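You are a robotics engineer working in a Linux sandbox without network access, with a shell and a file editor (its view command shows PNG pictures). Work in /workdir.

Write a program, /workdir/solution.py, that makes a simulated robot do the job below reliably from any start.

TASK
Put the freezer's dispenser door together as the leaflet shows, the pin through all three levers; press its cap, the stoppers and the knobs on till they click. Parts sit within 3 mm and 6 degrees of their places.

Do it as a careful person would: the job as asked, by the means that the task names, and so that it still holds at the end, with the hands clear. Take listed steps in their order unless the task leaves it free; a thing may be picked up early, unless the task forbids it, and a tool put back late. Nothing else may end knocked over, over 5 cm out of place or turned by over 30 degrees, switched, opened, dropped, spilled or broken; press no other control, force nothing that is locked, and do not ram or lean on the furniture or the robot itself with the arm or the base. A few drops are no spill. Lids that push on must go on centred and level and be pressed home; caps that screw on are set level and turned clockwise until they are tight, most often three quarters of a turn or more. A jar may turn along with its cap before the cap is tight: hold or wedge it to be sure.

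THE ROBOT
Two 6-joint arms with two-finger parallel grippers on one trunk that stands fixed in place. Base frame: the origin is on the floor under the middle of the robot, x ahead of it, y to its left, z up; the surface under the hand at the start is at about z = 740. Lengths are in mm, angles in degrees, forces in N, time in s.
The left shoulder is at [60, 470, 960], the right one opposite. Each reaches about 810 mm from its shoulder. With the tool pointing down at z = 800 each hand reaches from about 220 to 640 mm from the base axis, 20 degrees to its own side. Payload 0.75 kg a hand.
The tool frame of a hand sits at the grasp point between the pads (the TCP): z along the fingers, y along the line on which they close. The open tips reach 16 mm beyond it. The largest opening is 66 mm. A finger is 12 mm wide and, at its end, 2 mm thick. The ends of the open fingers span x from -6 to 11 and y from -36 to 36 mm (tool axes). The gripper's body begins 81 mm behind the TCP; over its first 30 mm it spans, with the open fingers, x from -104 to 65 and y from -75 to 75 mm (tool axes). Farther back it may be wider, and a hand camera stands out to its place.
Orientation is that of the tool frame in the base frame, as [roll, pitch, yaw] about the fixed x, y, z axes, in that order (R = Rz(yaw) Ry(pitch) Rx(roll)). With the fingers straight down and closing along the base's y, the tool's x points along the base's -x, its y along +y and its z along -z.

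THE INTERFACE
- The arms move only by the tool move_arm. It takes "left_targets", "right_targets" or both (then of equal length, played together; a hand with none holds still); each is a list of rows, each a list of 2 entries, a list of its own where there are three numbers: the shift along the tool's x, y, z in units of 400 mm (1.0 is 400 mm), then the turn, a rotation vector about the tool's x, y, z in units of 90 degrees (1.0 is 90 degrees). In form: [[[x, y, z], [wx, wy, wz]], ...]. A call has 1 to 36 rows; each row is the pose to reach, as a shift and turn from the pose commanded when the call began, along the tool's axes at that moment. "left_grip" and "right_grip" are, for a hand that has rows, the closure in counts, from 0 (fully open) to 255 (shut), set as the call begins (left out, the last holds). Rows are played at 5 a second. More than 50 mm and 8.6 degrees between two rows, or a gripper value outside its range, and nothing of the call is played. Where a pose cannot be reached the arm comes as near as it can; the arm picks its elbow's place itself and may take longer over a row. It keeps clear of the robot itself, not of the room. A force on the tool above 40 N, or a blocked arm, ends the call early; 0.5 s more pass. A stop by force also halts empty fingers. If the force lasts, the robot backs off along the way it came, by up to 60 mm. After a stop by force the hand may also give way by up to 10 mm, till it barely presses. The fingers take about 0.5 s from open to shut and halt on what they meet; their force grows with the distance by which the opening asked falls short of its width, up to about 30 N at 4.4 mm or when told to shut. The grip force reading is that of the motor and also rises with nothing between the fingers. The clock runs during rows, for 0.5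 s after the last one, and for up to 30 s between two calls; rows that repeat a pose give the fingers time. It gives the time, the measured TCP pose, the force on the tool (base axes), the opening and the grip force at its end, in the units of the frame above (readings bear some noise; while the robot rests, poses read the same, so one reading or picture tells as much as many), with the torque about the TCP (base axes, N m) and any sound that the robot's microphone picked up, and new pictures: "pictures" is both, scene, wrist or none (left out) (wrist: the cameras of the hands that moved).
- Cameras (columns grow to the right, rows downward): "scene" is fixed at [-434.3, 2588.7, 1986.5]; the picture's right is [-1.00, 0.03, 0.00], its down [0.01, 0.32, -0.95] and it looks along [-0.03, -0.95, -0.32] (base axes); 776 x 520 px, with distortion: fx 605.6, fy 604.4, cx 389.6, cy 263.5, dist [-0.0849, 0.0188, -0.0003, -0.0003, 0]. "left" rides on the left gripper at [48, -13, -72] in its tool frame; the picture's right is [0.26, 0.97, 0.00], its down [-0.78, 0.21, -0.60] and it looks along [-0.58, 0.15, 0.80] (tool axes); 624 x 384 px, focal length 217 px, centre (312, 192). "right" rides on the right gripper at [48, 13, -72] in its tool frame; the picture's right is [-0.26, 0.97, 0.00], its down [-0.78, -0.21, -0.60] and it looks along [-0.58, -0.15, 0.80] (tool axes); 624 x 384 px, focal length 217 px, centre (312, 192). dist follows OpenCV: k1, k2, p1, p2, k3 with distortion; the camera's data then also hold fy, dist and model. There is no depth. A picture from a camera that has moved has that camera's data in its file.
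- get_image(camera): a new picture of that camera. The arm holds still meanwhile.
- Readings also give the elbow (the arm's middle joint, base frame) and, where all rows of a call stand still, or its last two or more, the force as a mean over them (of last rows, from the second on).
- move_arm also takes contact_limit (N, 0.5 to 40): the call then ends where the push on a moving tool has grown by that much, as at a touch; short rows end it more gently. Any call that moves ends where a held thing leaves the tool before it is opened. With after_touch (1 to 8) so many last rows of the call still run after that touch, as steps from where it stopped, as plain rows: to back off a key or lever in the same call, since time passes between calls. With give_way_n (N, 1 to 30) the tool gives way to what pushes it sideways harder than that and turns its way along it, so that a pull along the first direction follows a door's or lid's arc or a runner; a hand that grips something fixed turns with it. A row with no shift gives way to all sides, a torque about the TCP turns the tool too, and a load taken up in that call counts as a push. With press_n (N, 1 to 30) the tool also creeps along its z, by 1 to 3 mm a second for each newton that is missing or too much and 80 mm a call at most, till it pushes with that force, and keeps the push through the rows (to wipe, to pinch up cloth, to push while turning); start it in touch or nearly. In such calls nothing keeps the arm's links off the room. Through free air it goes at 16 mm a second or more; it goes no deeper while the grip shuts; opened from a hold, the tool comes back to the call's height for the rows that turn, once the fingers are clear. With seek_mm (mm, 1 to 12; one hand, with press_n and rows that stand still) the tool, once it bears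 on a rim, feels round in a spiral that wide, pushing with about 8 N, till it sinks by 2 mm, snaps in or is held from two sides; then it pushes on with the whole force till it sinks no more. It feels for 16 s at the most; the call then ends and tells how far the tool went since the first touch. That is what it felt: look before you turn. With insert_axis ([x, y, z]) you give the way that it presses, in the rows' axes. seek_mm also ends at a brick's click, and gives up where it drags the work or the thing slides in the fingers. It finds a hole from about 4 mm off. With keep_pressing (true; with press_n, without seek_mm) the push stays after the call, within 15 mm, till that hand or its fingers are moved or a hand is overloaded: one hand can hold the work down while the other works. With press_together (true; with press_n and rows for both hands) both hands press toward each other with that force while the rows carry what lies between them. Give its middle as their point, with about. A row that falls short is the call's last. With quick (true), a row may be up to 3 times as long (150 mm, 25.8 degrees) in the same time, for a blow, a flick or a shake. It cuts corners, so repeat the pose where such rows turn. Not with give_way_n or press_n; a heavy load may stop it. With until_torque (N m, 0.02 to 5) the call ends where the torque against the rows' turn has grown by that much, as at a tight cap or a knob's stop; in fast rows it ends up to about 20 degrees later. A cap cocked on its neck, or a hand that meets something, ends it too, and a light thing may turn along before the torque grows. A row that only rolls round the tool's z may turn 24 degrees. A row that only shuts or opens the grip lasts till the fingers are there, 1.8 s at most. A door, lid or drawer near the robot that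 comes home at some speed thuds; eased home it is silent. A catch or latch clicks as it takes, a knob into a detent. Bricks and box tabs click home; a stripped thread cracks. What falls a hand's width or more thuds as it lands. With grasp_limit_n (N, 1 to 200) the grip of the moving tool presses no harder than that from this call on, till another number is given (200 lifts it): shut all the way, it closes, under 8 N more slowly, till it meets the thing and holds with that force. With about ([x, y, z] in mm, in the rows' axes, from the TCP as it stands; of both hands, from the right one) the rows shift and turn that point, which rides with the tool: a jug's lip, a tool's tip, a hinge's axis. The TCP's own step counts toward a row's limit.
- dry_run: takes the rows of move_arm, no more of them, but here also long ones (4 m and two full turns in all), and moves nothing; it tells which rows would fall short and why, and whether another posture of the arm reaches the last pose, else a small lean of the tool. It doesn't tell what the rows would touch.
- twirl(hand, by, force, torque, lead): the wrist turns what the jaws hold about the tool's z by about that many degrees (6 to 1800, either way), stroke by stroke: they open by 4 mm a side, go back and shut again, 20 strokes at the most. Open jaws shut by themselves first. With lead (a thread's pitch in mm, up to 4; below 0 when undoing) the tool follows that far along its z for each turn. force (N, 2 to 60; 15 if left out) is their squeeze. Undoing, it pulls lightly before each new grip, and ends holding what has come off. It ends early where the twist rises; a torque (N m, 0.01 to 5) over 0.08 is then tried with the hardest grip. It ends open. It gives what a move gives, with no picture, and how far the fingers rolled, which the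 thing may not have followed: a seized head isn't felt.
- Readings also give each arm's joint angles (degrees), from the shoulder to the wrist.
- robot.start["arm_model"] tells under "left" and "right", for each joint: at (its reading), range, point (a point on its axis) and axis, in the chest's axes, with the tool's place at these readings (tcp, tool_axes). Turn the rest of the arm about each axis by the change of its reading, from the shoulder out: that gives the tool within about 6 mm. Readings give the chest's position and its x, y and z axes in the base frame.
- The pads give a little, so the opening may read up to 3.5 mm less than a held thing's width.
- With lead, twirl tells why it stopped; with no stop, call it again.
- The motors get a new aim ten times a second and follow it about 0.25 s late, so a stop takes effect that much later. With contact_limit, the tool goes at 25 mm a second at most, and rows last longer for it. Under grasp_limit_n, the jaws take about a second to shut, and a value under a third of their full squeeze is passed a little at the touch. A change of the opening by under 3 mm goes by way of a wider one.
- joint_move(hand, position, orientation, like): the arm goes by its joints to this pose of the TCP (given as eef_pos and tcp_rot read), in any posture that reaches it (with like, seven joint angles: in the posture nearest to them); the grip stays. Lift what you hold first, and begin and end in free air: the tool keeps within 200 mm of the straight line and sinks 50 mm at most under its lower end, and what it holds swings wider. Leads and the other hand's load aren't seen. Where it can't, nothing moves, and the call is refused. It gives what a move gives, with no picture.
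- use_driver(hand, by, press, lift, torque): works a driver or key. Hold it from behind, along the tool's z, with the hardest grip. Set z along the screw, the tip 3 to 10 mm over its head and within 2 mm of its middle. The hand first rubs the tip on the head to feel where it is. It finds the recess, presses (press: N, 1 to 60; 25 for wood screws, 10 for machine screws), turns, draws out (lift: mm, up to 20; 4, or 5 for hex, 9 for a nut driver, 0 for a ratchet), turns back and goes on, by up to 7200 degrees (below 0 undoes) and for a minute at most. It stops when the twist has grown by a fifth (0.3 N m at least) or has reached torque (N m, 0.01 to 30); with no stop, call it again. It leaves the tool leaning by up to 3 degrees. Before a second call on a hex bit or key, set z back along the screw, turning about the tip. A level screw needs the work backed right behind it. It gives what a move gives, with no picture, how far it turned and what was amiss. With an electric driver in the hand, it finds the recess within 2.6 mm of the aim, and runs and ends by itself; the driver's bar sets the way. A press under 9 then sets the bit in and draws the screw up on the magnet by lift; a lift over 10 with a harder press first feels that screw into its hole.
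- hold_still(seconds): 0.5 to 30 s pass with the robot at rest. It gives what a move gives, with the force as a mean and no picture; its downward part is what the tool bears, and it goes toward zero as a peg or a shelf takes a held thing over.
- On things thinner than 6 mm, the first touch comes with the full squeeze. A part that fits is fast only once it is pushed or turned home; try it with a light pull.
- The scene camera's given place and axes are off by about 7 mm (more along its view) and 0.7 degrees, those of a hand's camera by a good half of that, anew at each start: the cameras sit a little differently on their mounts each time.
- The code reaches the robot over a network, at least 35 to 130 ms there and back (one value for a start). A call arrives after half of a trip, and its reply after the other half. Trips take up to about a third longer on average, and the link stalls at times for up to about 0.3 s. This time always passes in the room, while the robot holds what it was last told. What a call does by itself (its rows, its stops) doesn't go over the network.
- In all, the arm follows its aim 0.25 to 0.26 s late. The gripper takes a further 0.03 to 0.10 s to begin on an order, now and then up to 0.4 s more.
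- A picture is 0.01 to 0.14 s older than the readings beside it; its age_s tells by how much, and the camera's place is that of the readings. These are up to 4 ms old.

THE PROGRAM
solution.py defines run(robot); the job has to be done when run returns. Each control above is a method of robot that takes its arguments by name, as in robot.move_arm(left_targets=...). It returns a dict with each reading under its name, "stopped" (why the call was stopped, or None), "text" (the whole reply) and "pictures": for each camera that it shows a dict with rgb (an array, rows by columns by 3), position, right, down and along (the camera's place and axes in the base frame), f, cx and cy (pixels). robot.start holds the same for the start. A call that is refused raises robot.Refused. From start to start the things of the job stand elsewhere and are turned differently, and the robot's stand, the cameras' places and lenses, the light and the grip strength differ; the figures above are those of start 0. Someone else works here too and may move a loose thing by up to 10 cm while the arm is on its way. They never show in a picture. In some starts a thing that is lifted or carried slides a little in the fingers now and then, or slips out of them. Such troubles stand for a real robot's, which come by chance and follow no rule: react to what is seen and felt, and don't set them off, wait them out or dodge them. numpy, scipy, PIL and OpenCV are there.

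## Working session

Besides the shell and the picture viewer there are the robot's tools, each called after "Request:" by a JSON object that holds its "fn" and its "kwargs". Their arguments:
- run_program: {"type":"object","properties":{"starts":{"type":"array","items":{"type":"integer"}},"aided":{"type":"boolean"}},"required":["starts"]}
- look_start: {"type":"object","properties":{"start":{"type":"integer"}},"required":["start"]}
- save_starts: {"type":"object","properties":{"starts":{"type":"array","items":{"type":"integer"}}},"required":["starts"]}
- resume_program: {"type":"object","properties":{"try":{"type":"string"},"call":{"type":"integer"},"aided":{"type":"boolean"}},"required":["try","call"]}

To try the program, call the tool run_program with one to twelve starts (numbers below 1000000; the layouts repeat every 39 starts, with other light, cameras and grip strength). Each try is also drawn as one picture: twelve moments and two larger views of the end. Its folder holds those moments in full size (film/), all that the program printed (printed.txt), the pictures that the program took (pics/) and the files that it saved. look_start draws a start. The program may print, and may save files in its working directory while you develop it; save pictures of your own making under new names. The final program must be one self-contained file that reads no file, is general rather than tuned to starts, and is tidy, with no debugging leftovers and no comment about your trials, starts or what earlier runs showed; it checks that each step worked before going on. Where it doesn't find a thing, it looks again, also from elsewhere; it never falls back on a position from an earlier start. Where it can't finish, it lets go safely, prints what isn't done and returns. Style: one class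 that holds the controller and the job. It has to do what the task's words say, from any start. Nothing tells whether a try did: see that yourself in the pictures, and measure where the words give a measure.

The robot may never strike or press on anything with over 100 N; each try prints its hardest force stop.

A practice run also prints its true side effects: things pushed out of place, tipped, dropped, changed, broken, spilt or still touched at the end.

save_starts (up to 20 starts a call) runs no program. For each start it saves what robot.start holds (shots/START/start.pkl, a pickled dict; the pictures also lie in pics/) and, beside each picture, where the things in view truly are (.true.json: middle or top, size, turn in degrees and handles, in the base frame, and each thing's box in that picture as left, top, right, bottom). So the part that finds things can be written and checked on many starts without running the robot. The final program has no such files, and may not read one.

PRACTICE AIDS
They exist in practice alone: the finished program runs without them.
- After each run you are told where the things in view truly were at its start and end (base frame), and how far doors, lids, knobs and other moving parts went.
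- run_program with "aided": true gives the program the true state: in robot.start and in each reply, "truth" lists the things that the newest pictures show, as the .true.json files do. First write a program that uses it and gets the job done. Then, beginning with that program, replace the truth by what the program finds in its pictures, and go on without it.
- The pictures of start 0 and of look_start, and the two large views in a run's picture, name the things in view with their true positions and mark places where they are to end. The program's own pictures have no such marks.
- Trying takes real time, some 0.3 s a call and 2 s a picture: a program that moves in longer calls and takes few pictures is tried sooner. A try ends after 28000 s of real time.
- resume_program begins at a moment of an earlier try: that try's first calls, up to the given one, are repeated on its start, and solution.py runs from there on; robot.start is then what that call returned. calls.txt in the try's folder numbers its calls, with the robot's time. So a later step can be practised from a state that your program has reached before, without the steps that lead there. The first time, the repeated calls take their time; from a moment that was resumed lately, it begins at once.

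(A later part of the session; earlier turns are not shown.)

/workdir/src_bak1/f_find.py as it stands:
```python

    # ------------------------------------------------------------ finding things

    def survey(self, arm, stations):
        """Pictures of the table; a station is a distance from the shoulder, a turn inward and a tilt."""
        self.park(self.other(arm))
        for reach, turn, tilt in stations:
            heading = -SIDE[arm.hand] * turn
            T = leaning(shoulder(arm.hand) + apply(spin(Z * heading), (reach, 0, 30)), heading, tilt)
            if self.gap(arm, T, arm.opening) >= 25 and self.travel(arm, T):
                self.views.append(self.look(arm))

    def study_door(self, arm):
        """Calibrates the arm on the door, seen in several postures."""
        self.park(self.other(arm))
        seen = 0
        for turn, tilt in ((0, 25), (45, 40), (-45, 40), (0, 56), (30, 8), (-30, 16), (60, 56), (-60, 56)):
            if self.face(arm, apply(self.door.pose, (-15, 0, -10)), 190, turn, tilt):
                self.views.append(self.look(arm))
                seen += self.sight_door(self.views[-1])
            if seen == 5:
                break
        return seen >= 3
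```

```bash
cd /workdir && cat src/a_geo.py src/b_shape.py src/c_parts.py
```

```text
import itertools
from types import SimpleNamespace as Record

import cv2
import numpy as np
from scipy.spatial import ConvexHull
from scipy.spatial.transform import Rotation

# Lengths are in mm, angles in degrees, poses are 4 x 4 matrices.
HANDS = ("left", "right")
SIDE = {"left": 1, "right": -1}
TABLE = 740.0
EYE = X, Y, Z = np.eye(3)


# ---------------------------------------------------------------- poses

def norm(v):
    return np.linalg.norm(v, axis=-1)


def unit(v):
    return np.asarray(v, float) / (norm(v)[..., None] + 1e-12)


def ranked(values):
    """The indices of an array's values, from the smallest up."""
    return zip(*np.unravel_index(np.argsort(values, axis=None), values.shape))


def pose(place=(0, 0, 0), turn=(0, 0, 0)):
    """The pose with this place and this rotation vector."""
    T = np.eye(4)
    T[:3, :3] = cv2.Rodrigues(np.radians(np.asarray(turn, float)))[0]
    T[:3, 3] = place
    return T


def spin(turn):
    return pose(turn=turn)


def step(six):
    return pose(six[:3], six[3:])


def offset(T):
    """The six numbers that step() turns into this pose."""
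    return np.r_[T[:3, 3], Rotation.from_matrix(T[:3, :3]).as_rotvec(degrees=True)]


def inv(T):
    back = np.eye(4)
    back[:3, :3] = T[:3, :3].T
    back[:3, 3] = -T[:3, 3] @ T[:3, :3]
    return back


def apply(T, points):
    return np.asarray(points, float) @ T[:3, :3].T + T[:3, 3]


def between(a, b):
    """The angle between two directions."""
    return np.degrees(np.arccos(np.clip(unit(a) @ unit(b), -1, 1)))


def swing(a, b):
    """The smallest rotation that takes direction a to direction b."""
    return spin(unit(np.cross(a, b)) * between(a, b))


def bearing(v):
    return np.degrees(np.arctan2(v[1], v[0]))


def leaning(place, heading, tilt):
    """A tool that points down, leaning toward the heading, with its camera underneath."""
    return pose(place, Z * heading) @ spin(Y * (180 - tilt))


def spread_about(T, deviations):
    """The covariance of a step() of a thing that is so uncertain in the frame T, which is given in its own."""
    R = T[:3, :3]
    root = np.block([[R, np.radians(np.cross(T[:3, 3], R.T).T)], [np.zeros((3, 3)), R]]) * deviations
    return root @ root.T


def read_pose(reply, hand):
    T = pose(reply[hand + "_eef_pos"])
    T[:3, :3] = Rotation.from_euler("xyz", reply[hand + "_tcp_rot"], degrees=True).as_matrix()
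    return T


def camera_pose(picture):
    axes = np.transpose([picture["right"], picture["down"], picture["along"]])
    return pose(picture["position"], Rotation.from_matrix(axes).as_rotvec(degrees=True))


# ---------------------------------------------------------------- the arm

UPPER_ARM, FOREARM, HAND = (59.55, 0, 300.0), 300.0, 199.7
JOINT_RANGE = np.array([(-170, 170), (-95, 68), (17, 165), (-165, 165), (6, 121), (-168, 168)], float)


def shoulder(hand):
    return np.array([60.0, 470.0 * SIDE[hand], 960.0])


def joint_frames(hand, q):
    """The frames of the six joints and, last, of the tool."""
    links = (shoulder(hand), (0, 0, 0), UPPER_ARM, Z * FOREARM, (0, 0, 0), (0, 0, 0))
    frames = [np.eye(4)]
    for link, axis, angle in zip(links, (Z, Y, Y, Z, Y, Z), q):
        frames.append(frames[-1] @ pose(link, axis * angle))
    return frames[1:] + [frames[-1] @ pose(Z * HAND)]


def forward(hand, q):
    return joint_frames(hand, q)[-1]


def jacobian(hand, q):
    """Shift (mm) and turn (radians) of the tool for a radian of each joint, in base axes."""
    *joints, tool = joint_frames(hand, q)
    axes = np.array([T[:3, k] for T, k in zip(joints, (2, 1, 1, 2, 1, 2))])
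    return np.vstack([np.cross(axes, [tool[:3, 3] - T[:3, 3] for T in joints]).T, axes.T])


def inverse(hand, T):
    """Joint angles for a tool pose, or for many; out of reach they are those of the stretched arm."""
    wrist = T[..., :3, 3] - T[..., :3, 2] * HAND - shoulder(hand)
    upper, crank, span = norm(UPPER_ARM), np.arctan2(UPPER_ARM[0], UPPER_ARM[2]), norm(wrist)
    bend, lift = np.arccos(np.clip([(span**2 - upper**2 - FOREARM**2) / (2 * upper * FOREARM),
                                    (span**2 + upper**2 - FOREARM**2) / (2 * upper * span)], -1, 1))
    waist, slope = np.arctan2(wrist[..., 1], wrist[..., 0]), np.arccos(wrist[..., 2] / span) - lift
    forearm = Rotation.from_euler("ZY", np.stack([waist, slope + bend], -1).reshape(-1, 2))
    M = forearm.inv().as_matrix().reshape(*span.shape, 3, 3) @ T[..., :3, :3]
    return np.degrees(np.stack([waist, slope - crank, bend + crank, np.arctan2(M[..., 1, 2], M[..., 0, 2]),
                                np.arccos(M[..., 2, 2].clip(-1, 1)), np.arctan2(M[..., 2, 1], -M[..., 2, 0])], -1))


def joint_margin(q):
    return np.minimum(q - JOINT_RANGE[:, 0], JOINT_RANGE[:, 1] - q).min(-1)


def raised(q, angle):
    """The posture with the shoulder lifted by the angle and the hand pitched back by as much."""
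    lifted = q + np.array([0, -1, 0, 0, np.cos(np.radians(q[3])), 0]) * angle
    return lifted.clip(np.minimum(JOINT_RANGE[:, 0], q), np.maximum(JOINT_RANGE[:, 1], q))


def joint_line(hand, a, b, pace):
    """Postures from a (left out) to b, with the tool's steps about pace mm long at the most."""
    turn = np.abs(b - a)
    length = norm(forward(hand, b)[:3, 3] - forward(hand, a)[:3, 3]) + 1.5 * turn[3:].sum()
    count = int(np.ceil(max(length / pace, turn.max() * 5 / pace)))
    return [a + (b - a) * (k + 1) / count for k in range(count)]


def lag_terms(q, ways):
    """A joint rests off its aim by a weighted sum of these: sag, and friction against its way; both grow with the reach."""
    upper, fore = np.radians([q[1], q[1] + q[2]])
    reach = (3 * (UPPER_ARM[0] * np.cos(upper) + UPPER_ARM[2] * np.sin(upper)) + 2 * FOREARM * np.sin(fore)) / 1000
    return np.column_stack([np.ones(6), np.full(6, reach), -ways, -ways * reach])


# ---------------------------------------------------------------- shapes

MANTLE, RIM = -2, 2


def new_shape():
    """A shape is a set of edge samples, for finding it in pictures, and of solids (boxes and rods)."""
    return Record(edges=np.zeros((0, 14)), boxes=[], rods=[])


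def add_edge(shape, points, tangent, normal, arc=0.7, fillet=0, crease=False, dark=False, weight=1):
    """An edge shows where the sight line grazes it within arc (a cosine) of its normal; a crease shows from in
    front too. A dark edge is darker inside than outside. An arc of MANTLE marks points on a turned body's axis,
    one of RIM a hole's rim."""
    columns = [np.broadcast_to(v, (len(points), 3)) for v in (points, tangent, normal)]
    columns += [np.broadcast_to(v, len(points)) for v in (arc, fillet, crease, dark, weight)]
    shape.edges = np.vstack([shape.edges, np.column_stack(columns)])


def spaced(a, b, gap):
    count = max(2, int(norm(np.subtract(b, a)) / gap))
    return a + np.outer((np.arange(count) + 0.5) / count, np.subtract(b, a))


def add_line(shape, a, b, normal, gap=3, **kind):
    add_edge(shape, spaced(a, b, gap), unit(np.subtract(b, a)), unit(normal), **kind)


def add_ring(shape, centre, axis, radius, slope, span=(0, 360), **kind):
    """A round edge; slope is its normal as (outward, along the axis)."""
    count = int(np.clip(3 * radius, 12, 36) * (span[1] - span[0]) / 360)
    angles = np.radians(span[0] + (span[1] - span[0]) * (np.arange(count) + 0.5) / count)
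    out = np.outer(np.cos(angles), EYE[axis - 2]) + np.outer(np.sin(angles), EYE[axis - 1])
    add_edge(shape, centre + out * radius, np.cross(EYE[axis], out), unit(out * slope[0] + EYE[axis] * slope[1]), **kind)


def add_lathe(shape, profile, centre=(0, 0, 0), axis=2, gap=1.5):
    """A turned body; the profile lists (radius, height) from the bottom's rim to the top's."""
    corners = np.array([(0, profile[0][1]), *profile, (0, profile[-1][1])], float)
    ways = unit(np.diff(corners, axis=0))
    normals, along = ways[:, ::-1] * (1, -1), EYE[axis]
    for k in range(1, len(corners) - 1):
        (r0, h0), (r1, h1) = corners[k], corners[k + 1]
        if h1 - h0 > 2.5:
            r, h = spaced(corners[k], corners[k + 1], gap).T
            for sign in (1, -1):
                add_edge(shape, centre + np.outer(h, along), sign * along, along * (r0 - r1) / (h1 - h0), MANTLE, r)
        if h1 > h0:
            shape.rods.append((np.array(centre, float), axis, min(r0, r1), h0 - 0.36, h1 + 0.36))
        if normals[k - 1] @ ways[k] < -0.02:
            slope = unit(normals[k - 1] + normals[k])
            arc = slope @ normals[k]
            add_ring(shape, centre + along * h0, axis, r0, slope, arc=arc, crease=arc < 0.8, weight=min(1, r0 / 7))


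def add_box(shape, a, b, without=(), fillet=0, gap=3, **kind):
    """A box between two corners; without names the faces, as (axis, sign), whose edges are left out."""
    low, high = np.minimum(a, b).astype(float), np.maximum(a, b).astype(float)
    shape.boxes.append((low, high, fillet))
    for k, u, v in itertools.product(range(3), (-1, 1), (-1, 1)):
        i, j = (k + 1) % 3, (k + 2) % 3
        if (i, u) not in without and (j, v) not in without:
            normal = EYE[i] * u + EYE[j] * v
            start = np.where(normal > 0, high - fillet, low + fillet)
            add_line(shape, start, np.where(EYE[k] > 0, high - fillet, start), normal, gap, fillet=fillet, **kind)


def outline(shape, eye):
    """Where the edges are as seen from the eye, their outward normals, which of them show and which are dark."""
    points, tangent, normal = shape.edges[:, :3], shape.edges[:, 3:6], shape.edges[:, 6:9]
    arc, radius, crease, dark = shape.edges[:, 9:13].T
    sight = eye - points
    across = sight - tangent * (sight * tangent).sum(1)[:, None]
    distance, across = norm(across) + 1e-9, unit(across)
    mantle, plain = arc == MANTLE, np.abs(arc) <= 1
    out = np.cross(tangent, across)
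    out[plain] *= np.sign((out * normal).sum(1))[plain, None]
    back = np.clip((radius - mantle * (normal * sight).sum(1)) / distance, -1, 1)[:, None]
    out = out * np.sqrt(1 - back**2) + across * back
    grazed = mantle | ((out * normal).sum(1) > arc)
    faced = (crease > 0) & ~grazed & ((across * normal).sum(1) > 0)
    out[faced & plain] = normal[faced & plain]
    return points + out * radius[:, None], out, grazed | faced, dark * (grazed | ~plain)


def hides(shape, eye, points, shrink):
    """Which of the points lie behind the shape's solids."""
    rays = points - eye
    rays[np.abs(rays) < 1e-6] = 1e-6
    hidden = np.zeros(len(points), bool)
    for low, high, fillet in shape.boxes:
        inset = shrink + 0.35 * fillet
        a, b = (low + inset - eye) / rays, (high - inset - eye) / rays
        hidden |= np.minimum(a, b).max(1).clip(0) < np.maximum(a, b).min(1).clip(max=1)
    for centre, axis, radius, h0, h1 in shape.rods:
        origin, flat = eye - centre, 1 - EYE[axis]
        square, dot = rays**2 @ flat, rays @ (origin * flat)
        root = np.sqrt(np.maximum(dot**2 - square * (origin**2 @ flat - (radius - shrink)**2), 0))
        a, b = (h0 + shrink - origin[axis]) / rays[:, axis], (h1 - shrink - origin[axis]) / rays[:, axis]
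        hidden |= (np.maximum((-dot - root) / square, np.minimum(a, b)).clip(0)
                   < np.minimum((-dot + root) / square, np.maximum(a, b)).clip(max=1))
    return hidden


def clearance(shape, points):
    """The distance of each point from the shape's solids; below 0 inside."""
    gaps = [np.abs(points - (low + high) / 2) - (high - low) / 2 for low, high, _ in shape.boxes]
    for centre, axis, radius, h0, h1 in shape.rods:
        local = points - centre
        gaps.append(np.column_stack([norm(local * (1 - EYE[axis])) - radius,
                                     np.abs(local[:, axis] - (h0 + h1) / 2) - (h1 - h0) / 2]))
    return np.min([norm(gap.clip(0)) + gap.max(1).clip(max=0) for gap in gaps], axis=0)


# ---------------------------------------------------------------- the things

DOOR_TOP = 846.0
BORES = (55, 0, -55)
HINGE = np.array([-34.0, 0, 12])
EARS = ((-78.3, -66.5), (-43.5, -11.5), (11.5, 43.5), (66.5, 78.3))
PAD = np.array([3.4, 0, 8])
WIDE = 66.0
NUMBERS = itertools.count()


def door_shape():
    """The door in its jig; the origin is the middle bore's mouth and the ears are toward -x."""
    door = new_shape()
    add_box(door, (-46, -100, -68), (26, 100, -1.2), [(0, 1), (2, 1)], 1.5, dark=True)
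    add_box(door, (25, -121.6, -98.2), (35.1, 121.6, 0), fillet=3, dark=True)
    add_box(door, (-64.3, -149.6, -106), (59.3, 149.6, -100.7), gap=4, weight=0.5)
    door.rods += [(np.array([0, y, -50.0]), 0, 42, 35, 44) for y in (-55, 55)]
    for x, y, radius in [(0, y, 13.35) for y in BORES] + [(7.9, y, 5.35) for y in (84, -84)]:
        add_ring(door, (x, y, -1), 2, radius, (-1, 1), arc=RIM, crease=True, dark=True, weight=2)
        add_ring(door, (x, y, 0), 2, radius + 1, (-0.38, 0.92), arc=0.92, dark=-1, weight=2)
    for low, high in EARS:
        door.rods.append((HINGE, 1, 11, low, high))
        door.boxes.append((HINGE + (-11.5, low, -18), HINGE + (11.5, high, 0), 1))
        for y, side in ((low, -1), (high, 1)):
            add_edge(door, spaced(HINGE + Y * (low + 1), HINGE + Y * (high - 1), 2.3), Y * side, 0, MANTLE, 11.5)
            add_ring(door, HINGE + Y * (y - side), 1, 10.5, (1, side), (-90, 90), fillet=1, crease=True)
            add_ring(door, HINGE + Y * y, 1, 5.7, (-1, side), crease=True, weight=0.5)
            for x in (-1, 1):
                top = HINGE + (10.5 * x, y - side, 0)
                add_line(door, top - Z * 11, top, (x, side, 0), 2.5, fillet=1, crease=True)
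    for side in (-1, 1):
        add_line(door, (-44, 98.5 * side, -1.5), (25, 98.5 * side, -1.5), (0, side, 1), fillet=1.5, dark=True)
        add_box(door, (-54.8, 101 * side, -100.7), (21.6, 109.8 * side, -47.5), [(2, -1)], crease=True)
        add_box(door, (-54.8, 78 * side, -100.7), (-47.1, 101 * side, -47.5), [(2, -1), (1, side)], crease=True)
    return door


def turned_shape(*profile, gap=1.5):
    shape = new_shape()
    add_lathe(shape, profile, gap=gap)
    return shape


def lever_shape():
    """The origin lies under the hub's axis and the fork points along x."""
    lever = new_shape()
    add_lathe(lever, [(6, 24), (6, 75), (4, 75), (4, 89), (3, 90)], centre=(8, 0, 0))
    add_box(lever, (0, -11, 0), (18, 11, 24), [(0, -1)], 0.5, 2.4, crease=True)
    add_box(lever, (18, -11, 0), (29, 11, 8), [(0, -1), (0, 1)], 0.3, 2, crease=True)
    add_line(lever, (29, -5.6, 8), (29, 5.6, 8), (1, 0, 1), 2, crease=True)
    lever.rods.append((Z * 12, 1, 12, -11, 11))
    for side in (-1, 1):
        add_edge(lever, spaced((0, -11, 12), (0, 11, 12), 2), Y * side, 0, MANTLE, 12)
        add_ring(lever, (0, 10.5 * side, 12), 1, 11.5, (1, side), (180, 360), fillet=0.5, crease=True)
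        add_ring(lever, (0, 11 * side, 12), 1, 6, (-1, side), crease=True)
        add_box(lever, (29, 5.6 * side, 0), (40, 11 * side, 8), [(0, -1), (0, 1)], 0.3, 1.5, crease=True)
        for z, up in ((8, 1), (0, -1)):
            add_line(lever, (40, 5.6 * side, z), (44, 7.5 * side, z), (0.4, -side, up), 1.4, crease=True)
            add_line(lever, (40, 11 * side, z), (44, 9 * side, z), (0.4, side, up), 1.4, crease=True)
    return lever


def block_shape(*corners):
    shape = new_shape()
    for low, high in zip(corners[::2], corners[1::2]):
        add_box(shape, low, high)
    return shape


def finger_shape(opening):
    """The edges of both fingers' blades, in the tool's frame."""
    shape = new_shape()
    for side in (-1, 1):
        far, near, heel, far_root, near_root, heel_root = (np.array([
            (-1.5, 0, 16), (8.3, 0, 16), (8.3, 1.7, 16), (-20.8, 5.3, -38), (17.5, 2.4, -28.2), (15.5, 17.3, -19.4)])
            + Y * opening / 2) * (1, side, 1)
        inner, back, front, outer = -Y * side, unit((-1, 0, 0.3)), unit((1, 0, 0.21)), unit((0, side, 0.44))
        for a, b, one, other in ((far, far_root, inner, back), (near, near_root, inner, front), (far, near, inner, Z),
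                                 (heel, heel_root, front, outer), (near, heel, front, Z)):
            add_line(shape, a, b, one + other, 1.4, arc=unit(one + other) @ one, dark=True)
    return shape


def finger_hulls(mount, opening):
    """Corner points whose convex hulls enclose the fingers, in the camera's frame."""
    blade = [(-1.8, 0, 16), (-1.8, 2, 16), (8.4, 0, 16), (8.4, 2, 16),
             (-22, 5.5, -43), (-22, 28.5, -43), (20.6, 3, -43), (20.6, 28.5, -43)]
    root = [(x, y, z) for y in (3, 29) for x, z in ((-22, -43), (-30, -56), (-30, -68), (18, -64), (26, -61),
                                                    (29.3, -53), (26, -45), (18, -42))]
    return [apply(inv(mount), (hull + Y * opening / 2) * (1, side, 1)) for side in (-1, 1) for hull in (blade, root)]


def hand_cloud(mount, opening):
    """Points all over the gripper, its camera and the wrist."""
    points = [cloud(GRIPPER, 13), apply(mount, cloud(block_shape((-9, -10.5, -16), (9, 10.5, 1))))]
    tip = np.array([(-3, 0, 16), (-3, 2, 16), (8.4, 2, 16), (8.4, 0, 16)])
    knuckle = np.array([(-33, 7, -53), (-33, 29, -53), (23, 29, -53), (23, 3, -53)])
    finger = [tip + share * (knuckle - tip) for share in np.linspace(0, 1, 10)]
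    finger += [[(28, y, -47), (18, y, -68), (-26, y, -68)] for y in (3, 16, 29)]
    return np.vstack(points + [(np.vstack(finger) + Y * opening / 2) * (1, side, 1) for side in (-1, 1)])


def cloud(shape, gap=10):
    """Points all over the shape's solids."""
    points = []
    for low, high, _ in shape.boxes:
        grid = np.array(list(itertools.product(*(np.linspace(a, b, int((b - a) / gap) + 2) for a, b in zip(low, high)))))
        points += list(grid[((grid == low) | (grid == high)).any(1)])
    for centre, axis, radius, h0, h1 in shape.rods:
        points += [centre + EYE[axis] * h + radius * (EYE[axis - 2] * np.cos(a) + EYE[axis - 1] * np.sin(a))
                   for h in np.linspace(h0, h1, int((h1 - h0) / gap) + 2) for a in np.arange(8) * np.pi / 4]
    return np.array(points)


def new_thing(shape, T, kind=None, colour=None):
    """Something on the table; seat is its place on the door once it is there."""
    points = cloud(shape, 50)
    return Record(number=next(NUMBERS), shape=shape, pose=T, kind=kind, colour=colour, seat=None,
                  middle=(points.min(0) + points.max(0)) / 2, half=np.ptp(points, axis=0) / 2)


def room(points, allowance, things, floor=TABLE):
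    """The least distance, with each point's allowance, of the points from the floor and the things; 25 at most."""
    allowance = np.broadcast_to(allowance, len(points))
    least = min(25, (points[:, 2] + allowance).min() - floor)
    low, high = points.min(0), points.max(0)
    for thing in things:
        middle = apply(thing.pose, thing.middle)
        if norm(middle - middle.clip(low, high)) - norm(thing.half) + allowance.min() < least:
            local = apply(inv(thing.pose), points)
            near = (np.abs(local - thing.middle) - thing.half).max(1) + allowance < least
            if near.any():
                least = min(least, (clearance(thing.shape, local[near]) + allowance[near]).min())
    return least


def layer(shape, inner, outer):
    """Some points spread between two distances from the shape's surface; below 0 is inside."""
    corners = cloud(shape, 50)
    points = np.random.default_rng(0).uniform(corners.min(0) - outer, corners.max(0) + outer, (6000, 3))
    distances = clearance(shape, points)
    return points[(distances > inner) & (distances < outer)][:70]


def resting(shape, *turns):
    """The poses, over the origin, in which a shape rests on a level top when it is turned in one of these ways."""
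    points = cloud(shape)
    middle = (points.min(0) + points.max(0)) / 2
    return [pose(-apply(T, middle) * (1, 1, 0) - Z * (apply(T, points)[:, 2].min() + 0.36)) @ T for T in map(spin, turns)]


def all_round(rests, turns, gap):
    """The resting poses with every heading that makes a difference."""
    return np.array([spin(Z * yaw) @ T for T in rests for yaw in range(0, 1 if turns > 1 and T[2, 2] > 0.9 else 360, gap)])


def new_kind(shape, rests, width, grips, travel, force, way=-Z, axis=0, best_tilt=10, leans=(0,), short=0,
             hands=HANDS, clicks=False):
    """A kind of part; rests lists the turns in which it stands or lies. It is gripped where it is width thick, on an
    upright line at x = axis; a grip is a height and how near to the fingertips it lies. One of these hands pushes it
    by travel along way, after it first meets its place, with this force at the most, and lets go of it so much short
    of its seat. The nose goes first, the crown last."""
    headings = np.array([spin(Z * angle) for angle in range(0, 360, 8)])
    grasps, holds, costs = [], [], []
    for grip, tilt, lean, heading in itertools.product(grips, TILTS, leans, headings if axis else [np.eye(4)]):
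        centre, tool = pose((axis, 0, grip[0])) @ heading, spin(Y * (180 - tilt)) @ pose((-PAD[0], 0, grip[1] - 16))
        grasps.append(centre @ spin(X * lean) @ tool)
        holds.append(centre @ tool)
        costs.append(((tilt - best_tilt) / 22)**2 + abs(lean) / 2.5 + 4 * grips.index(grip))
    points = cloud(shape)
    nose, crown = (points[np.isclose(points @ way, end(points @ way))].mean(0) for end in (np.max, np.min))
    return Record(shape=shape, cloud=points, width=width, travel=travel, force=force, way=way, short=short, hands=hands,
                  clicks=clicks, costs=np.array(costs), grasps=np.array(grasps), holds=np.array(holds),
                  rests=resting(shape, *rests), turns=headings[:1] if axis else headings, nose=nose,
                  crown=pose(crown) @ swing(Z, -way))


def open_width(kind, T):
    """How wide to open round a standing part with the tool at T."""
    return kind.width + 12 + 10 * abs(T[2, 1])


def tightness(gap):
    return (max(0, 12 - gap) / 3)**2 if gap > 1 else np.inf


TILTS, LEANS = (*range(0, 81, 10), 95, 110, -55, -75, -95), (0, -15, 15, -28, 28)
DOOR = door_shape()
GRIPPER = block_shape((-24, -75, -108), (21, 75, -79), (21, -20, -112), (32, 20, -78),
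                      (-106, -23, -140), (-25, 23, -94), (-33, -36, -225), (33, 36, -108))
WHOLE_HAND = block_shape((-33, -75, -225), (62, 75, -45), (-106, -23, -140), (-33, 23, -94), (-20, -30, -45), (20, 30, 10))
CORNERS = np.array([(3, 0, 12), (60, 0, -68), (0, -75, -79), (0, 75, -79), (-106, 0, -94), (0, 0, -225)])
TRUNK = new_thing(block_shape((-100, -600, 700), (178, 600, 872)), np.eye(4))
PRESSES = np.array([spin(Z * turn) @ spin(Y * (180 - tilt)) @ pose((-8 if tilt else -PAD[0], 0, -16))
                    for turn in range(0, 360, 15) for tilt in range(0, 61, 12)])
LEAFLET = block_shape((0, -210, 0), (30, 210, 297))
LEAFLET_FOOT = block_shape((0, -210, 0), (195, 210, 2))
HOLDER = block_shape((-17.5, -42.6, 0), (17.5, 42.6, 25), (-11, -65, 0), (11, 65, 4))
CRADLE = block_shape((-16, -59.5, 0), (16, 59.5, 3), (-12, -84, 0), (12, 84, 2.5),
                     (-10, -54, 0), (10, -46, 26), (-10, 46, 0), (10, 54, 26))
VALVE = new_kind(turned_shape((11.5, 0), (13, 1.5), (13, 61), (5, 61), (5, 74), (12, 74), (12, 87.3), (11.3, 88), gap=2.5),
                 [0 * Y, 90 * Y], 24, [(82, 8)], 62, 12)
STOPPER = new_kind(turned_shape((3.7, 0), (5, 1.3), (5, 30), (9, 30), (9, 46.8), (7.8, 48)),
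                   [0 * Y, 82 * Y], 18, [(42, 8), (44.5, 4)], 30, 28, leans=LEANS, clicks=True)
LEVER = new_kind(lever_shape(), [0 * Y, 90 * X, -90 * X, -101 * Y, 111 * Y], 12, [(42, 8), (64, 8)], 56, 6,
                 way=X, axis=8, short=1.8)
PIN = new_kind(turned_shape((1.5, 0), (4, 6), (4, 172), (10, 172), (10, 195), (9, 196), gap=3),
               [88 * Y], 8, [(125, 10), (125, 4)], 104, 20, best_tilt=70, short=68, hands=("right",))
CAP = new_kind(turned_shape((9.3, 0), (10, 0.7), (10, 23.2), (9.2, 24)),
               [0 * Y, 90 * Y], 20, [(15, 8), (20, 4)], 15, 24, leans=LEANS, hands=("left",), clicks=True)
KNOB = new_kind(turned_shape((10.5, 0), (11.3, 1), (11.3, 15), (12.5, 30), (11.5, 38.6), (6.6, 42)),
                [0 * Y, 87.6 * Y], 25, [(30, 8), (33, 4)], 15, 28, leans=LEANS, clicks=True)
CRADLED = pose((-109, 0, 22), 90 * Y)                   # the pin on its cradle


def leaflet_steps():
    """The leaflet's steps, each with its part's place on the door and, if it sits on another part, that one's step."""
    def new_step(name, kind, colour, seat, base=None):
        return Record(name=name, kind=kind, colour=colour, seat=seat, base=base, part=None, clicked=False, done=False)

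    places = list(zip(("left", "middle", "right"), BORES))
    valves = [new_step(where + " valve", VALVE, "white" if y else "blue", pose((0, y, -62))) for where, y in places]
    stoppers = [new_step(side + " stopper", STOPPER, "red", pose((8, 84 * SIDE[side], -30))) for side in HANDS]
    levers = [new_step(where + " lever", LEVER, "steel", pose((HINGE[0], y, 0))) for where, y in places]
    pin = new_step("pin", PIN, "steel", pose(HINGE + Y * 93.5, X * 90))
    cap = new_step("cap", CAP, "green", pose(HINGE + Y * 78.5, X * -90), pin)
    knobs = [new_step(colour + " knob", KNOB, colour, lever.seat @ pose((8, 0, 75)), lever)
             for colour, lever in zip(("cream", "pink", "brown"), levers)]
    return valves + stoppers + levers + [pin, cap] + knobs
```

```bash
cd /workdir && cat src/e_move.py src/f_find.py
```

```text
# ---------------------------------------------------------------- the controller and the job

STIFFNESS = np.array([86, 280, 225, 40, 76, 15.0])      # N m per radian
LAG = np.array([(0, 0, 0.33, 0), (-0.1, 1.15, 0.26, 0.47), (0.5, 0, 0.42, 0), (0, 0, 0, 0), (0.1, 0, 0, 0), (0, 0, 0, 0)])
LAG_DOUBT = np.array([(0.1, 0, 0.1, 0), (0.5, 0.5, 0.15, 0.15), (0.4, 0, 0.15, 0)] + [(0.15, 0, 0, 0)] * 3)
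DEAD_BAND = np.array([0.04, 0.04, 0.06, 0, 0, 0])
DOUBT = np.r_[np.tile([0.35, 0.4, 0.4, 2, 1.5, 4, 0.7, 0.7, 0.7, 0.3, 0.3, 0.3], 2), 12, 12, 0.3, 0.05, 0.05, 4]
SURVEY = ((230, 5, 0), (250, 35, 0), (360, 55, 0), (380, 20, 0), (540, 18, 10), (470, 42, 0), (600, 42, 15))
SECOND_SURVEY = ((290, -12, 15), (300, 62, 15), (440, 62, 15), (430, 30, 0), (450, 0, 15), (560, -2, 25), (640, 28, 25),
                 (620, 55, 25))
AWAY, HOVER = 45, 16                                    # how far the hand draws back; the gap before a seat
DETOUR = 9                                              # the cost of setting a part down on its way
FOUND = 0.42                                            # the share of a thing's edges that has to show
SLACK = np.diag(np.square([0.3, 0.3, 0.3, 0.08, 0.08, 0.08]))


class DoorAssembly:
    def __init__(self, robot):
        self.robot, self.mishaps = robot, (RuntimeError, robot.Refused)
        self.things, self.sightings, self.views = [], [], []
        self.steps = leaflet_steps()
        self.door, self.door_guess, self.clicks = None, None, 0
        self.errors, self.covariance = np.zeros(len(DOUBT)), np.diag(DOUBT**2)
        self.left, self.right = self.arms = [self.new_arm(hand) for hand in HANDS]
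        self.take_reading(robot.start)

    # ------------------------------------------------------------ moving

    def new_arm(self, hand):
        """An arm's state; mount is the camera's pose on the hand and hold that of the held part."""
        start, first = self.robot.start, 12 * HANDS.index(hand)
        mount = inv(read_pose(start, hand)) @ camera_pose(start["pictures"][hand])
        return Record(hand=hand, mount=mount, aim=read_pose(start, hand), slack=np.eye(4),
                      lag=LAG.copy(), lag_spread=LAG_DOUBT[:, :, None]**2 * np.eye(4), offsets=slice(first, first + 6),
                      tweak=slice(first + 6, first + 12), held=None, hold=None, gripped=None, firm=False,
                      stays=False, shunned=[], clouds={})

    def take_reading(self, reply):
        self.reply = reply
        for arm in self.arms:
            arm.q = inverse(arm.hand, read_pose(reply, arm.hand))
            arm.opening = reply[arm.hand + "_grip_width"]

    def tool(self, arm, q=None):
        """Where the tool truly is when the joints read q."""
        q = arm.q if q is None else q
        return arm.slack @ forward(arm.hand, q + self.errors[arm.offsets]) @ step(self.errors[arm.tweak])

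    def posture(self, arm, T):
        """What the joints read when the tool truly is at T."""
        return inverse(arm.hand, inv(arm.slack) @ T @ inv(step(self.errors[arm.tweak]))) - self.errors[arm.offsets]

    def wake(self, arm):
        """Commands the pose that the arm has, so that the pose which later rows start from is known."""
        place, turn, angles = (self.reply[arm.hand + key] for key in ("_eef_pos", "_tcp_rot", "_joint angles"))
        arm.aim = read_pose(self.reply, arm.hand)
        self.take_reading(self.robot.joint_move(hand=arm.hand, position=place, orientation=turn, like=angles))

    def play(self, arm, aims, **options):
        """Sends the tool through these poses, in rows and calls that the robot takes; False if it was stopped."""
        poses = [arm.aim]
        for T in aims:
            last, change = poses[-1], offset(inv(poses[-1]) @ T)
            count = int(max(norm(change[:3]) / 45, norm(change[3:]) / 8)) + 1
            poses += [last @ step(change * (k + 1) / count) for k in range(count)]
        for first in range(1, len(poses), 36):
            batch = poses[first:first + 36]
            rows = [(offset(inv(arm.aim) @ T).reshape(2, 3) / [[400], [90]]).tolist() for T in batch]
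            self.take_reading(self.robot.move_arm(**{arm.hand + "_targets": rows}, **options))
            self.clicks += any(line.startswith("heard") and ("snap" in line or "click" in line)
                               for line in self.reply["text"].split("\n"))
            short = self.reply["stopped"] or "out of reach" in self.reply["text"]
            arm.aim = read_pose(self.reply, arm.hand) if short else batch[-1]
            self.check_grips()
            if short:
                return False
        return True

    def check_grips(self):
        for arm in self.arms:
            if arm.held and arm.opening < 0.4 * arm.held.kind.width:
                self.things.remove(arm.held)
                arm.held = None
                raise RuntimeError("the part slipped out of the fingers")

    def drive(self, arm, postures, force=None, learn=False, **options):
        """Runs the joints through these postures. The aims make up for their sag and friction and, with a force
        (N, base axes), lead them by as much as it takes for the tool to push with it."""
        reached, ways, stops = arm.q, np.zeros(6), []
        for q in postures:
            moves = np.abs(q - reached) > DEAD_BAND
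            reached, ways = np.where(moves, q, reached), np.where(moves, np.sign(q - reached), ways)
            stops = (stops or [(arm.q, ways)]) + [(reached, ways)]
        bend = 0 if force is None else np.degrees(jacobian(arm.hand, arm.q)[:3].T @ force / 1000 / STIFFNESS)
        aims = [forward(arm.hand, q + bend - (arm.lag * lag_terms(q, ways)).sum(1)) for q, ways in stops]
        arm.lag_spread[:, 0, 0] += LAG_DOUBT[:, 0]**2 * min(0.4, 0.004 + np.abs(reached - arm.q).max() / 100)
        done = self.play(arm, aims + aims[-1:], **options)
        if done and learn:
            self.learn_lag(arm, lag_terms(reached, ways), arm.q - reached, ways != 0)
        return done

    def learn_lag(self, arm, terms, misses, moved):
        """A Kalman filter's update of each moved joint's sag and friction."""
        for k in np.flatnonzero(moved):
            shared = arm.lag_spread[k] @ terms[k]
            gain = shared / (shared @ terms[k] + (0.14 if k == 1 else 0.24)**2)
            arm.lag[k] += gain * misses[k].clip(-0.8, 0.8)
            arm.lag_spread[k] -= np.outer(gain, shared)

    def line(self, arm, T, pace):
        """The postures on the straight way to T, pace mm apart."""
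        start = self.tool(arm)
        change = offset(inv(start) @ T)
        count = int(max(norm(change[:3]) / pace, norm(change[3:]) / 5)) + 1
        return [self.posture(arm, start @ step(change * (k + 1) / count)) for k in range(count)]

    def move(self, arm, T, within=np.inf, point=PAD, way=np.zeros(3)):
        """Moves straight to T, and corrects until the point (in the tool's frame) is within so many mm; along the way,
        if one is given, it may be three times as far off."""
        for attempt in range(8):
            if not self.drive(arm, self.line(arm, T, 10), learn=True):
                raise RuntimeError("the arm was held up")
            miss = apply(self.tool(arm), point) - apply(T, point)
            if norm(miss - way * (miss @ way) * 2 / 3) < within + 0.08 * attempt:
                return

    def set_opening(self, arm, opening):
        if abs(opening - arm.opening) > 1:
            self.play(arm, [arm.aim], **{arm.hand + "_grip": int(np.clip(255 - opening * 255 / WIDE, 0, 255))})

    def obstacles(self, arm, skip=None):
        """What the arm has to keep clear of. The other hand makes room, unless it has to stay."""
        other = self.other(arm)
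        hands = [new_thing(WHOLE_HAND, self.tool(other))] if other.stays else []
        return [thing for thing in self.things if thing is not skip and thing is not arm.held] + hands + [TRUNK]

    def gap(self, arm, T, opening, skip=None):
        """How much room the hand has at T, up to 25 mm; the fingertips count as 4 mm farther off."""
        key = round(opening)
        if key not in arm.clouds:
            points = hand_cloud(arm.mount, key)
            arm.clouds[key] = points, np.interp(points[:, 2], (-30, 10), (0, 4))
        points, allowance = arm.clouds[key]
        return room(apply(T, points), allowance, self.obstacles(arm, skip))

    def way_gap(self, arm, q):
        """The room of the whole arm, with what it holds, in this posture."""
        T, frames = self.tool(arm, q), joint_frames(arm.hand, q)
        others = self.obstacles(arm)
        gaps = [self.gap(arm, T, arm.opening), room(spaced(frames[2][:3, 3], frames[3][:3, 3], 30), -40, others)]
        if arm.held:
            gaps.append(room(apply(T @ arm.hold, arm.held.kind.cloud), 0, others))
        return min(gaps)

    def exits(self, arm, q):
        """Ways from this posture up into the open, each a cost and a list of postures."""
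        backed = self.posture(arm, self.tool(arm, q) @ pose(-Z * AWAY))
        ways = [(angle, [q, raised(q, angle)]) for angle in (0, 5, 10, 16, 24, 34)]
        if joint_margin(backed) > 0 and np.abs(backed - q).max() < 40:
            ways += [(angle + 7, [q, backed, raised(backed, angle)]) for angle in (0, 8, 16, 28)]
        return ways

    def travel(self, arm, T):
        """Takes the tool to T through free air, rising over what is in the way; False if there is no way. The room
        that the arm needs grows from either end of the way."""
        arm.slack = np.eye(4)
        start, goal = arm.q, self.posture(arm, T)
        ends = [(forward(arm.hand, q)[:3, 3], self.way_gap(arm, q)) for q in (start, goal)]

        def postures(corners, pace):
            return [q for a, b in zip(corners, corners[1:]) for q in joint_line(arm.hand, a, b, pace)]

        def clear(corners, share):
            for q in postures(corners, 14):
                place = forward(arm.hand, q)[:3, 3]
                needed = min(share * min(22, 0.8 * gap + norm(place - end) / 12) for end, gap in ends)
                if self.way_gap(arm, q) < min(needed, *(gap - 1 if gap < 4 else np.inf for _, gap in ends)):
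                    return False
            return True

        for share in (1, 0.7, 0.4):
            outs, ins = ([way for way in self.exits(arm, q) if clear(way[1], share)] for q in (start, goal))
            for (_, out), (_, back) in sorted(itertools.product(outs, ins), key=lambda pair: pair[0][0] + pair[1][0]):
                if clear([out[-1], back[-1]], share):
                    if not self.drive(arm, postures(out + back[::-1], 35) or [goal]):
                        raise RuntimeError("the arm was stopped on its way")
                    return True
        return False

    def park(self, arm):
        """Takes the hand up and out to its own side."""
        rest = leaning(shoulder(arm.hand) + (270, -30 * SIDE[arm.hand], 60), 0, 10)
        if norm(self.tool(arm)[:3, 3] - rest[:3, 3]) > 40 and not arm.stays:
            self.travel(arm, rest)

    def other(self, arm):
        return self.left if arm is self.right else self.right

    # ------------------------------------------------------------ looking and calibrating

    def look(self, arm):
        return self.view_of(arm, self.robot.get_image(camera=arm.hand)["pictures"][arm.hand], arm.q, arm.opening)

    def view_of(self, arm, picture, q, opening):
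        view = new_view(picture, self.tool(arm, q) @ arm.mount, finger_hulls(arm.mount, opening))
        view.arm, view.picture, view.q, view.opening = arm, picture, q, opening
        return view

    def fit_mount(self, arm):
        """Measures the camera's place on the hand by the open fingers, seen before several backgrounds."""
        views = [new_view(view.picture, arm.mount) for view in self.views if view.arm is arm][:4]
        fit = locate(views, finger_shape(arm.opening), np.eye(4), [3.5] * 3 + [0.4] * 3, tries=16)
        arm.mount, arm.clouds = inv(fit.pose) @ arm.mount, {}
        self.views = [self.view_of(view.arm, view.picture, view.q, view.opening) for view in self.views]
        self.note('mount', fit.score, arm.mount[:3, 3])

    def blockers(self, but):
        """What may hide a thing from the camera."""
        for arm in self.arms:
            if arm.held:
                arm.held.pose = self.tool(arm) @ arm.hold
        return [thing for thing in self.things if thing is not but]

    def door_error(self, arm, q, seen):
        """By how much the arm's model misplaces a door that its camera saw so, and how that grows with the errors."""
        frames = joint_frames(arm.hand, q + self.errors[arm.offsets])
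        frames = inv(self.door.pose) @ np.array(frames[:6] + [frames[6] @ step(self.errors[arm.tweak])] * 3)
        axes = frames[range(9), :3, (2, 1, 1, 2, 1, 2, 0, 1, 2)]
        twists = np.hstack([np.radians(np.cross(frames[:, :3, 3], axes)), axes]).T
        slopes = np.zeros((6, len(DOUBT)))
        slopes[:, arm.offsets], slopes[:, -6:] = twists[:, :6], -np.eye(6)
        slopes[:, arm.tweak] = np.hstack([np.vstack([axes[6:].T, np.zeros((3, 3))]), twists[:, 6:]])
        return offset(frames[-1] @ arm.mount @ seen), slopes

    def calibrate(self):
        """Fits the arms' joint offsets and the door's pose to all sightings of the door."""
        for _ in range(3):
            information, pull = np.diag(DOUBT**-2), -self.errors / DOUBT**2
            for sighting in self.sightings:
                error, slopes = self.door_error(sighting.arm, sighting.q, sighting.seen)
                weight = sighting.weight / (1 + sighting.misfit / 12)
                information, pull = information + slopes.T @ weight @ slopes, pull - slopes.T @ weight @ error
            self.covariance = np.linalg.inv(information)
            self.errors += self.covariance @ pull
            self.door.pose = self.door_guess @ step(self.errors[-6:])
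            for sighting in self.sightings:
                sighting.error = self.door_error(sighting.arm, sighting.q, sighting.seen)[0]
                sighting.misfit = sighting.error @ sighting.weight @ sighting.error
        for thing in self.things:
            if thing.seat is not None:
                thing.pose = self.door.pose @ thing.seat

    def sight_door(self, view):
        """Finds the door in the view and corrects the arm by it; False if it doesn't show well enough."""
        arm = view.arm
        arm.slack = np.eye(4)
        view.camera = self.tool(arm, view.q) @ arm.mount
        slopes = self.door_error(arm, view.q, inv(view.camera) @ self.door.pose)[1]
        spread = slopes @ self.covariance @ slopes.T + 9 * SLACK
        fit = locate([view], DOOR, self.door.pose, spread, self.blockers(self.door), 8 if spread.trace() > 12 else 2)
        if fit.score < 0.36 or fit.seen < 100 or fit.surprise > 40:
            return False
        noise = 4 * np.linalg.inv(fit.information + 1e-3 * np.eye(6))
        sighting = Record(arm=arm, q=view.q, seen=inv(view.camera) @ fit.pose, misfit=0,
                          weight=np.linalg.inv(noise + SLACK))
        self.sightings.append(sighting)
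        self.calibrate()
        arm.slack = self.door.pose @ step(-SLACK @ sighting.weight @ sighting.error) @ inv(self.door.pose)
        view.camera = self.tool(arm, view.q) @ arm.mount
        return True

    def face(self, arm, target, distance, turn=0, tilt=25):
        """Points the camera at the target from this distance, about so turned from the shoulder's direction and so
        tilted; False if there is no room."""
        ahead = bearing(target - shoulder(arm.hand)) + turn
        spot = apply(arm.mount, unit((0, -0.42, 1)) * distance)
        choices = sorted(itertools.product(range(-90, 91, 15), range(0, 81, 8)),
                         key=lambda choice: choice[0]**2 + 4 * (choice[1] - tilt)**2)
        for heading, lean in choices:
            T = leaning(target, ahead + heading, lean) @ pose(-spot)
            if joint_margin(self.posture(arm, T)) > 5 and self.gap(arm, T, arm.opening) > 22 and self.travel(arm, T):
                return True
        return False

    # ------------------------------------------------------------ finding things

    def survey(self, stations):
        """Pictures of the table; a station is a distance from the shoulder, a turn inward and a tilt."""
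        for arm in self.arms:
            self.park(self.other(arm))
            self.set_opening(arm, WIDE)
            for reach, turn, tilt in stations:
                heading = -SIDE[arm.hand] * turn
                for rise in (30, 70, 110):
                    T = leaning(shoulder(arm.hand) + apply(spin(Z * heading), (reach, 0, rise)), heading, tilt)
                    if self.strain(arm, T) < np.inf and self.gap(arm, T, WIDE) >= 25 and self.travel(arm, T):
                        self.views.append(self.look(arm))
                        break

    def develop(self):
        """Brings the views' camera poses up to date and names their colours."""
        for arm in self.arms:
            arm.slack = np.eye(4)
            views = [view for view in self.views if view.arm is arm]
            for view in views:
                view.camera = self.tool(arm, view.q) @ arm.mount
            label_views(views)

    def find_door(self):
        """Finds the black door with bare table round it, and calibrates both arms roughly on it."""
        self.develop()
        black, bare = votes(self.views, GRID + Z * 70) @ liking("black"), votes(self.views, GRID)[..., 0]
        cells, yaws = 2 * np.argwhere(black[::2, ::2] > 0.4), [spin(Z * yaw) for yaw in range(-45, 46, 5)]
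        around = patch((-100, -160), (-76, 160), (72, -160), (96, 160), (-76, -186), (72, -162), (-76, 162), (72, 186))
        scores = pattern(black, cells, yaws, patch((-44, -96), (32, 96))) + pattern(bare, cells, yaws, around)
        if scores.max(initial=0) < 1:
            return False
        yaw, cell = np.unravel_index(scores.argmax(), scores.shape)
        self.door_guess = on_table(cells[cell], pose(Z * (DOOR_TOP - TABLE)) @ yaws[yaw])
        self.door, self.sightings = new_thing(DOOR, self.door_guess), []
        self.things, self.errors, self.covariance = [self.door], np.zeros(len(DOUBT)), np.diag(DOUBT**2)
        for view in sorted(self.views, key=lambda view: -visible(view, DOOR, self.door.pose).weight.sum()):
            self.sight_door(view)
        return len(self.sightings) >= 2

    def find_leaflet(self, shares):
        """Finds the leaflet by its long white lower edge with bare table before it."""
        bare, white = shares[..., 0], shares @ liking("white")
        cells, yaws = np.argwhere((white > 0.3) & grown(bare > 0.5, 8)), [spin(Z * yaw) for yaw in range(-45, 46)]
        before = patch((-22, -210), (-6, 210), (-6, -238), (18, -214), (-6, 214), (18, 238))
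        scores = pattern(white, cells, yaws, patch((2, -204), (18, 204))) + pattern(bare, cells, yaws, before)
        self.note('leaflet', scores.max(initial=0))
        if scores.max(initial=0) > 1.1:
            yaw, cell = np.unravel_index(scores.argmax(), scores.shape)
            foot = on_table(cells[cell], yaws[yaw])
            self.things += [new_thing(LEAFLET, foot @ spin(Y * 27)), new_thing(LEAFLET_FOOT, foot)]

    def find_furniture(self):
        """Finds the table's top, its free spots, the leaflet and other large things, which count as tall; gives
        the cells that smaller things stand on."""
        self.develop()
        self.things = [thing for thing in self.things if thing is self.door or thing.seat is not None]
        shares = votes(self.views, GRID, self.things)
        top = shrunk(covered([block_over(blobs(shrunk(shares[..., 0] > 0.5, 8))[0], 99)], 0), 4)
        self.find_leaflet(shares * top[..., None])
        shares = votes(self.views, GRID, self.things)
        taken = top & (shares[..., 1:].sum(2) > 3 * shares[..., 0] + 0.1) & ~covered(self.things, 8)
        self.things += [block_over(cells, 330) for cells in blobs(grown(shrunk(taken, 32), 32))]
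        self.spots = GRID[::6, ::6][(shrunk(top, 40) & shrunk(shares[..., 0] > 0.3, 16))[::6, ::6]] - Z * CELL
        self.dbg = shares[..., 0], taken, top
        return taken & ~covered(self.things, 8)

    def find_things(self):
        """Lists the things on the table anew: the known shapes one by one, where colours and edges show them, and
        a plain block for anything else."""
        taken = self.find_furniture()
        near, cells = grown(taken, 12), np.argwhere(grown(taken, 4))
        points = GRID[near][:, None] + np.outer(range(23), Z * CELL)
        shares = votes(self.views, points, self.things)
        wanted = [(shape, [np.eye(4)], None, "white") for shape in (HOLDER, CRADLE)]
        wanted += [(task.kind.shape, task.kind.rests, task.kind, task.colour) for task in self.steps if not task.part]
        wanted.sort(key=lambda entry: entry[2] is LEVER)
        volume = np.zeros((*taken.shape, 23), np.float32)
        for shape, rests, kind, colour in wanted:
            T = self.cradled_pin() if kind is PIN else None
            if T is None:
                volume[near] = shares @ liking(colour)
                poses = all_round(rests, len(kind.turns) if kind else 1, 10)
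                inside, around = (pattern(volume, cells, poses, layer(shape, *span)) for span in ((-99, -1.2), (5, 9)))
                T = self.best_match(shape, poses, cells, inside - around / 2 - 0.08 * (poses[:, 2, 2:3] < 0.9))
            if T is not None:
                self.things.append(new_thing(shape, T, kind, colour))
                inside = clearance(shape, apply(inv(T), points.reshape(-1, 3))) < 2
                shares[inside.reshape(points.shape[:2])] = np.eye(len(TINTS))[0]
        volume[near] = shares[..., 0] < 0.25
        for rest in blobs(grown(shrunk(taken & ~covered(self.things, 12), 8), 8)):
            self.things.append(block_over(rest, CELL * (2 + volume[tuple(rest.T)].cumprod(1).sum(1).max())))
        self.dbg += (taken & ~covered(self.things, 10),)

    def match(self, shape, guess, spread):
        """How well the shape's edges show near the guess, in the views that have the most of it, and its pose there."""
        views = sorted(self.views, key=lambda view: -visible(view, shape, guess, self.things).weight.sum()
                       / norm((view.camera - guess)[:3, 3]))[:5]
        fit = locate(views, shape, guess, spread, self.things, 1)
        alone = [refine([view], shape, fit.pose, fit.pose, np.diag([1, 1, 1, 25, 25, 25]), self.things, (1.2, 0.9, 0.7, 0.7))
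                 for view in views]
        score = sum(one.score * (one.seen + 5) for one in alone) / (fit.seen + 5) - 0.002 * fit.surprise
        self.note('   cand', NAMES[id(shape)], fit.pose[:3, 3], fit.pose[2, 2], fit.score - 0.002 * fit.surprise, score, fit.seen, fit.surprise)
        return score, fit.pose

    def cradled_pin(self):
        """The pin's pose if it lies on the cradle."""
        matches = [self.match(PIN.shape, thing.pose @ spin(Z * yaw) @ CRADLED, (1.5, 1.5, 6, 0.7, 0.7, 0.01))
                   for thing in self.things if thing.shape is CRADLE for yaw in (90, -90)]
        return max([(FOUND - 0.04, None)] + matches, key=lambda match: match[0])[1]

    def best_match(self, shape, poses, cells, scores):
        """Of the poses with the best scores, the one whose edges show best; None if none of them shows."""
        best, floor = (FOUND, None), max(0.2, scores.max(initial=0) - 0.35)
        for _ in range(30):
            if scores.max(initial=0) <= floor:
                break
            k, cell = np.unravel_index(scores.argmax(), scores.shape)
            guess, distances = on_table(cells[cell], poses[k]), norm(cells - cells[cell]) * CELL
            match = self.match(shape, guess, spread_about(inv(poses[k]), (4, 4, 0.7, 0.3, 0.3, 10)))
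            best = max(best, match, key=lambda match: match[0])
            alike = np.einsum("nij,ij->n", poses[:, :3, :3], poses[k, :3, :3]) > 2.8
            scores[np.ix_(alike, distances < 20)] = -1
            if match[0] > FOUND + 0.1:
                scores[:, distances > (-1 if guess[2, 2] > 0.9 else 30)] = -1
        self.note(' BEST', NAMES[id(shape)], best[0])
        return best[1]

    def look_over_table(self):
        """Finds the loose things anew; where one is missing, it looks from more places."""
        if not self.views:
            self.survey(SURVEY)
        self.find_things()
        if sum(bool(thing.kind) for thing in self.things) < len(self.steps):
            self.survey(SECOND_SURVEY)
            self.find_things()
        self.views = []

    def study_door(self, arm):
        """Calibrates the arm on the door, seen in several postures."""
        self.park(self.other(arm))
        seen = 0
        for turn, tilt in ((0, 25), (45, 40), (-45, 40), (0, 56), (30, 8), (-30, 16), (60, 56), (-60, 56)):
            if self.face(arm, apply(self.door.pose, (-15, 0, -10)), 190, turn, tilt):
                self.views.append(self.look(arm))
                seen += self.sight_door(self.views[-1])
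            if seen == 5:
                break
        return seen >= 3
```

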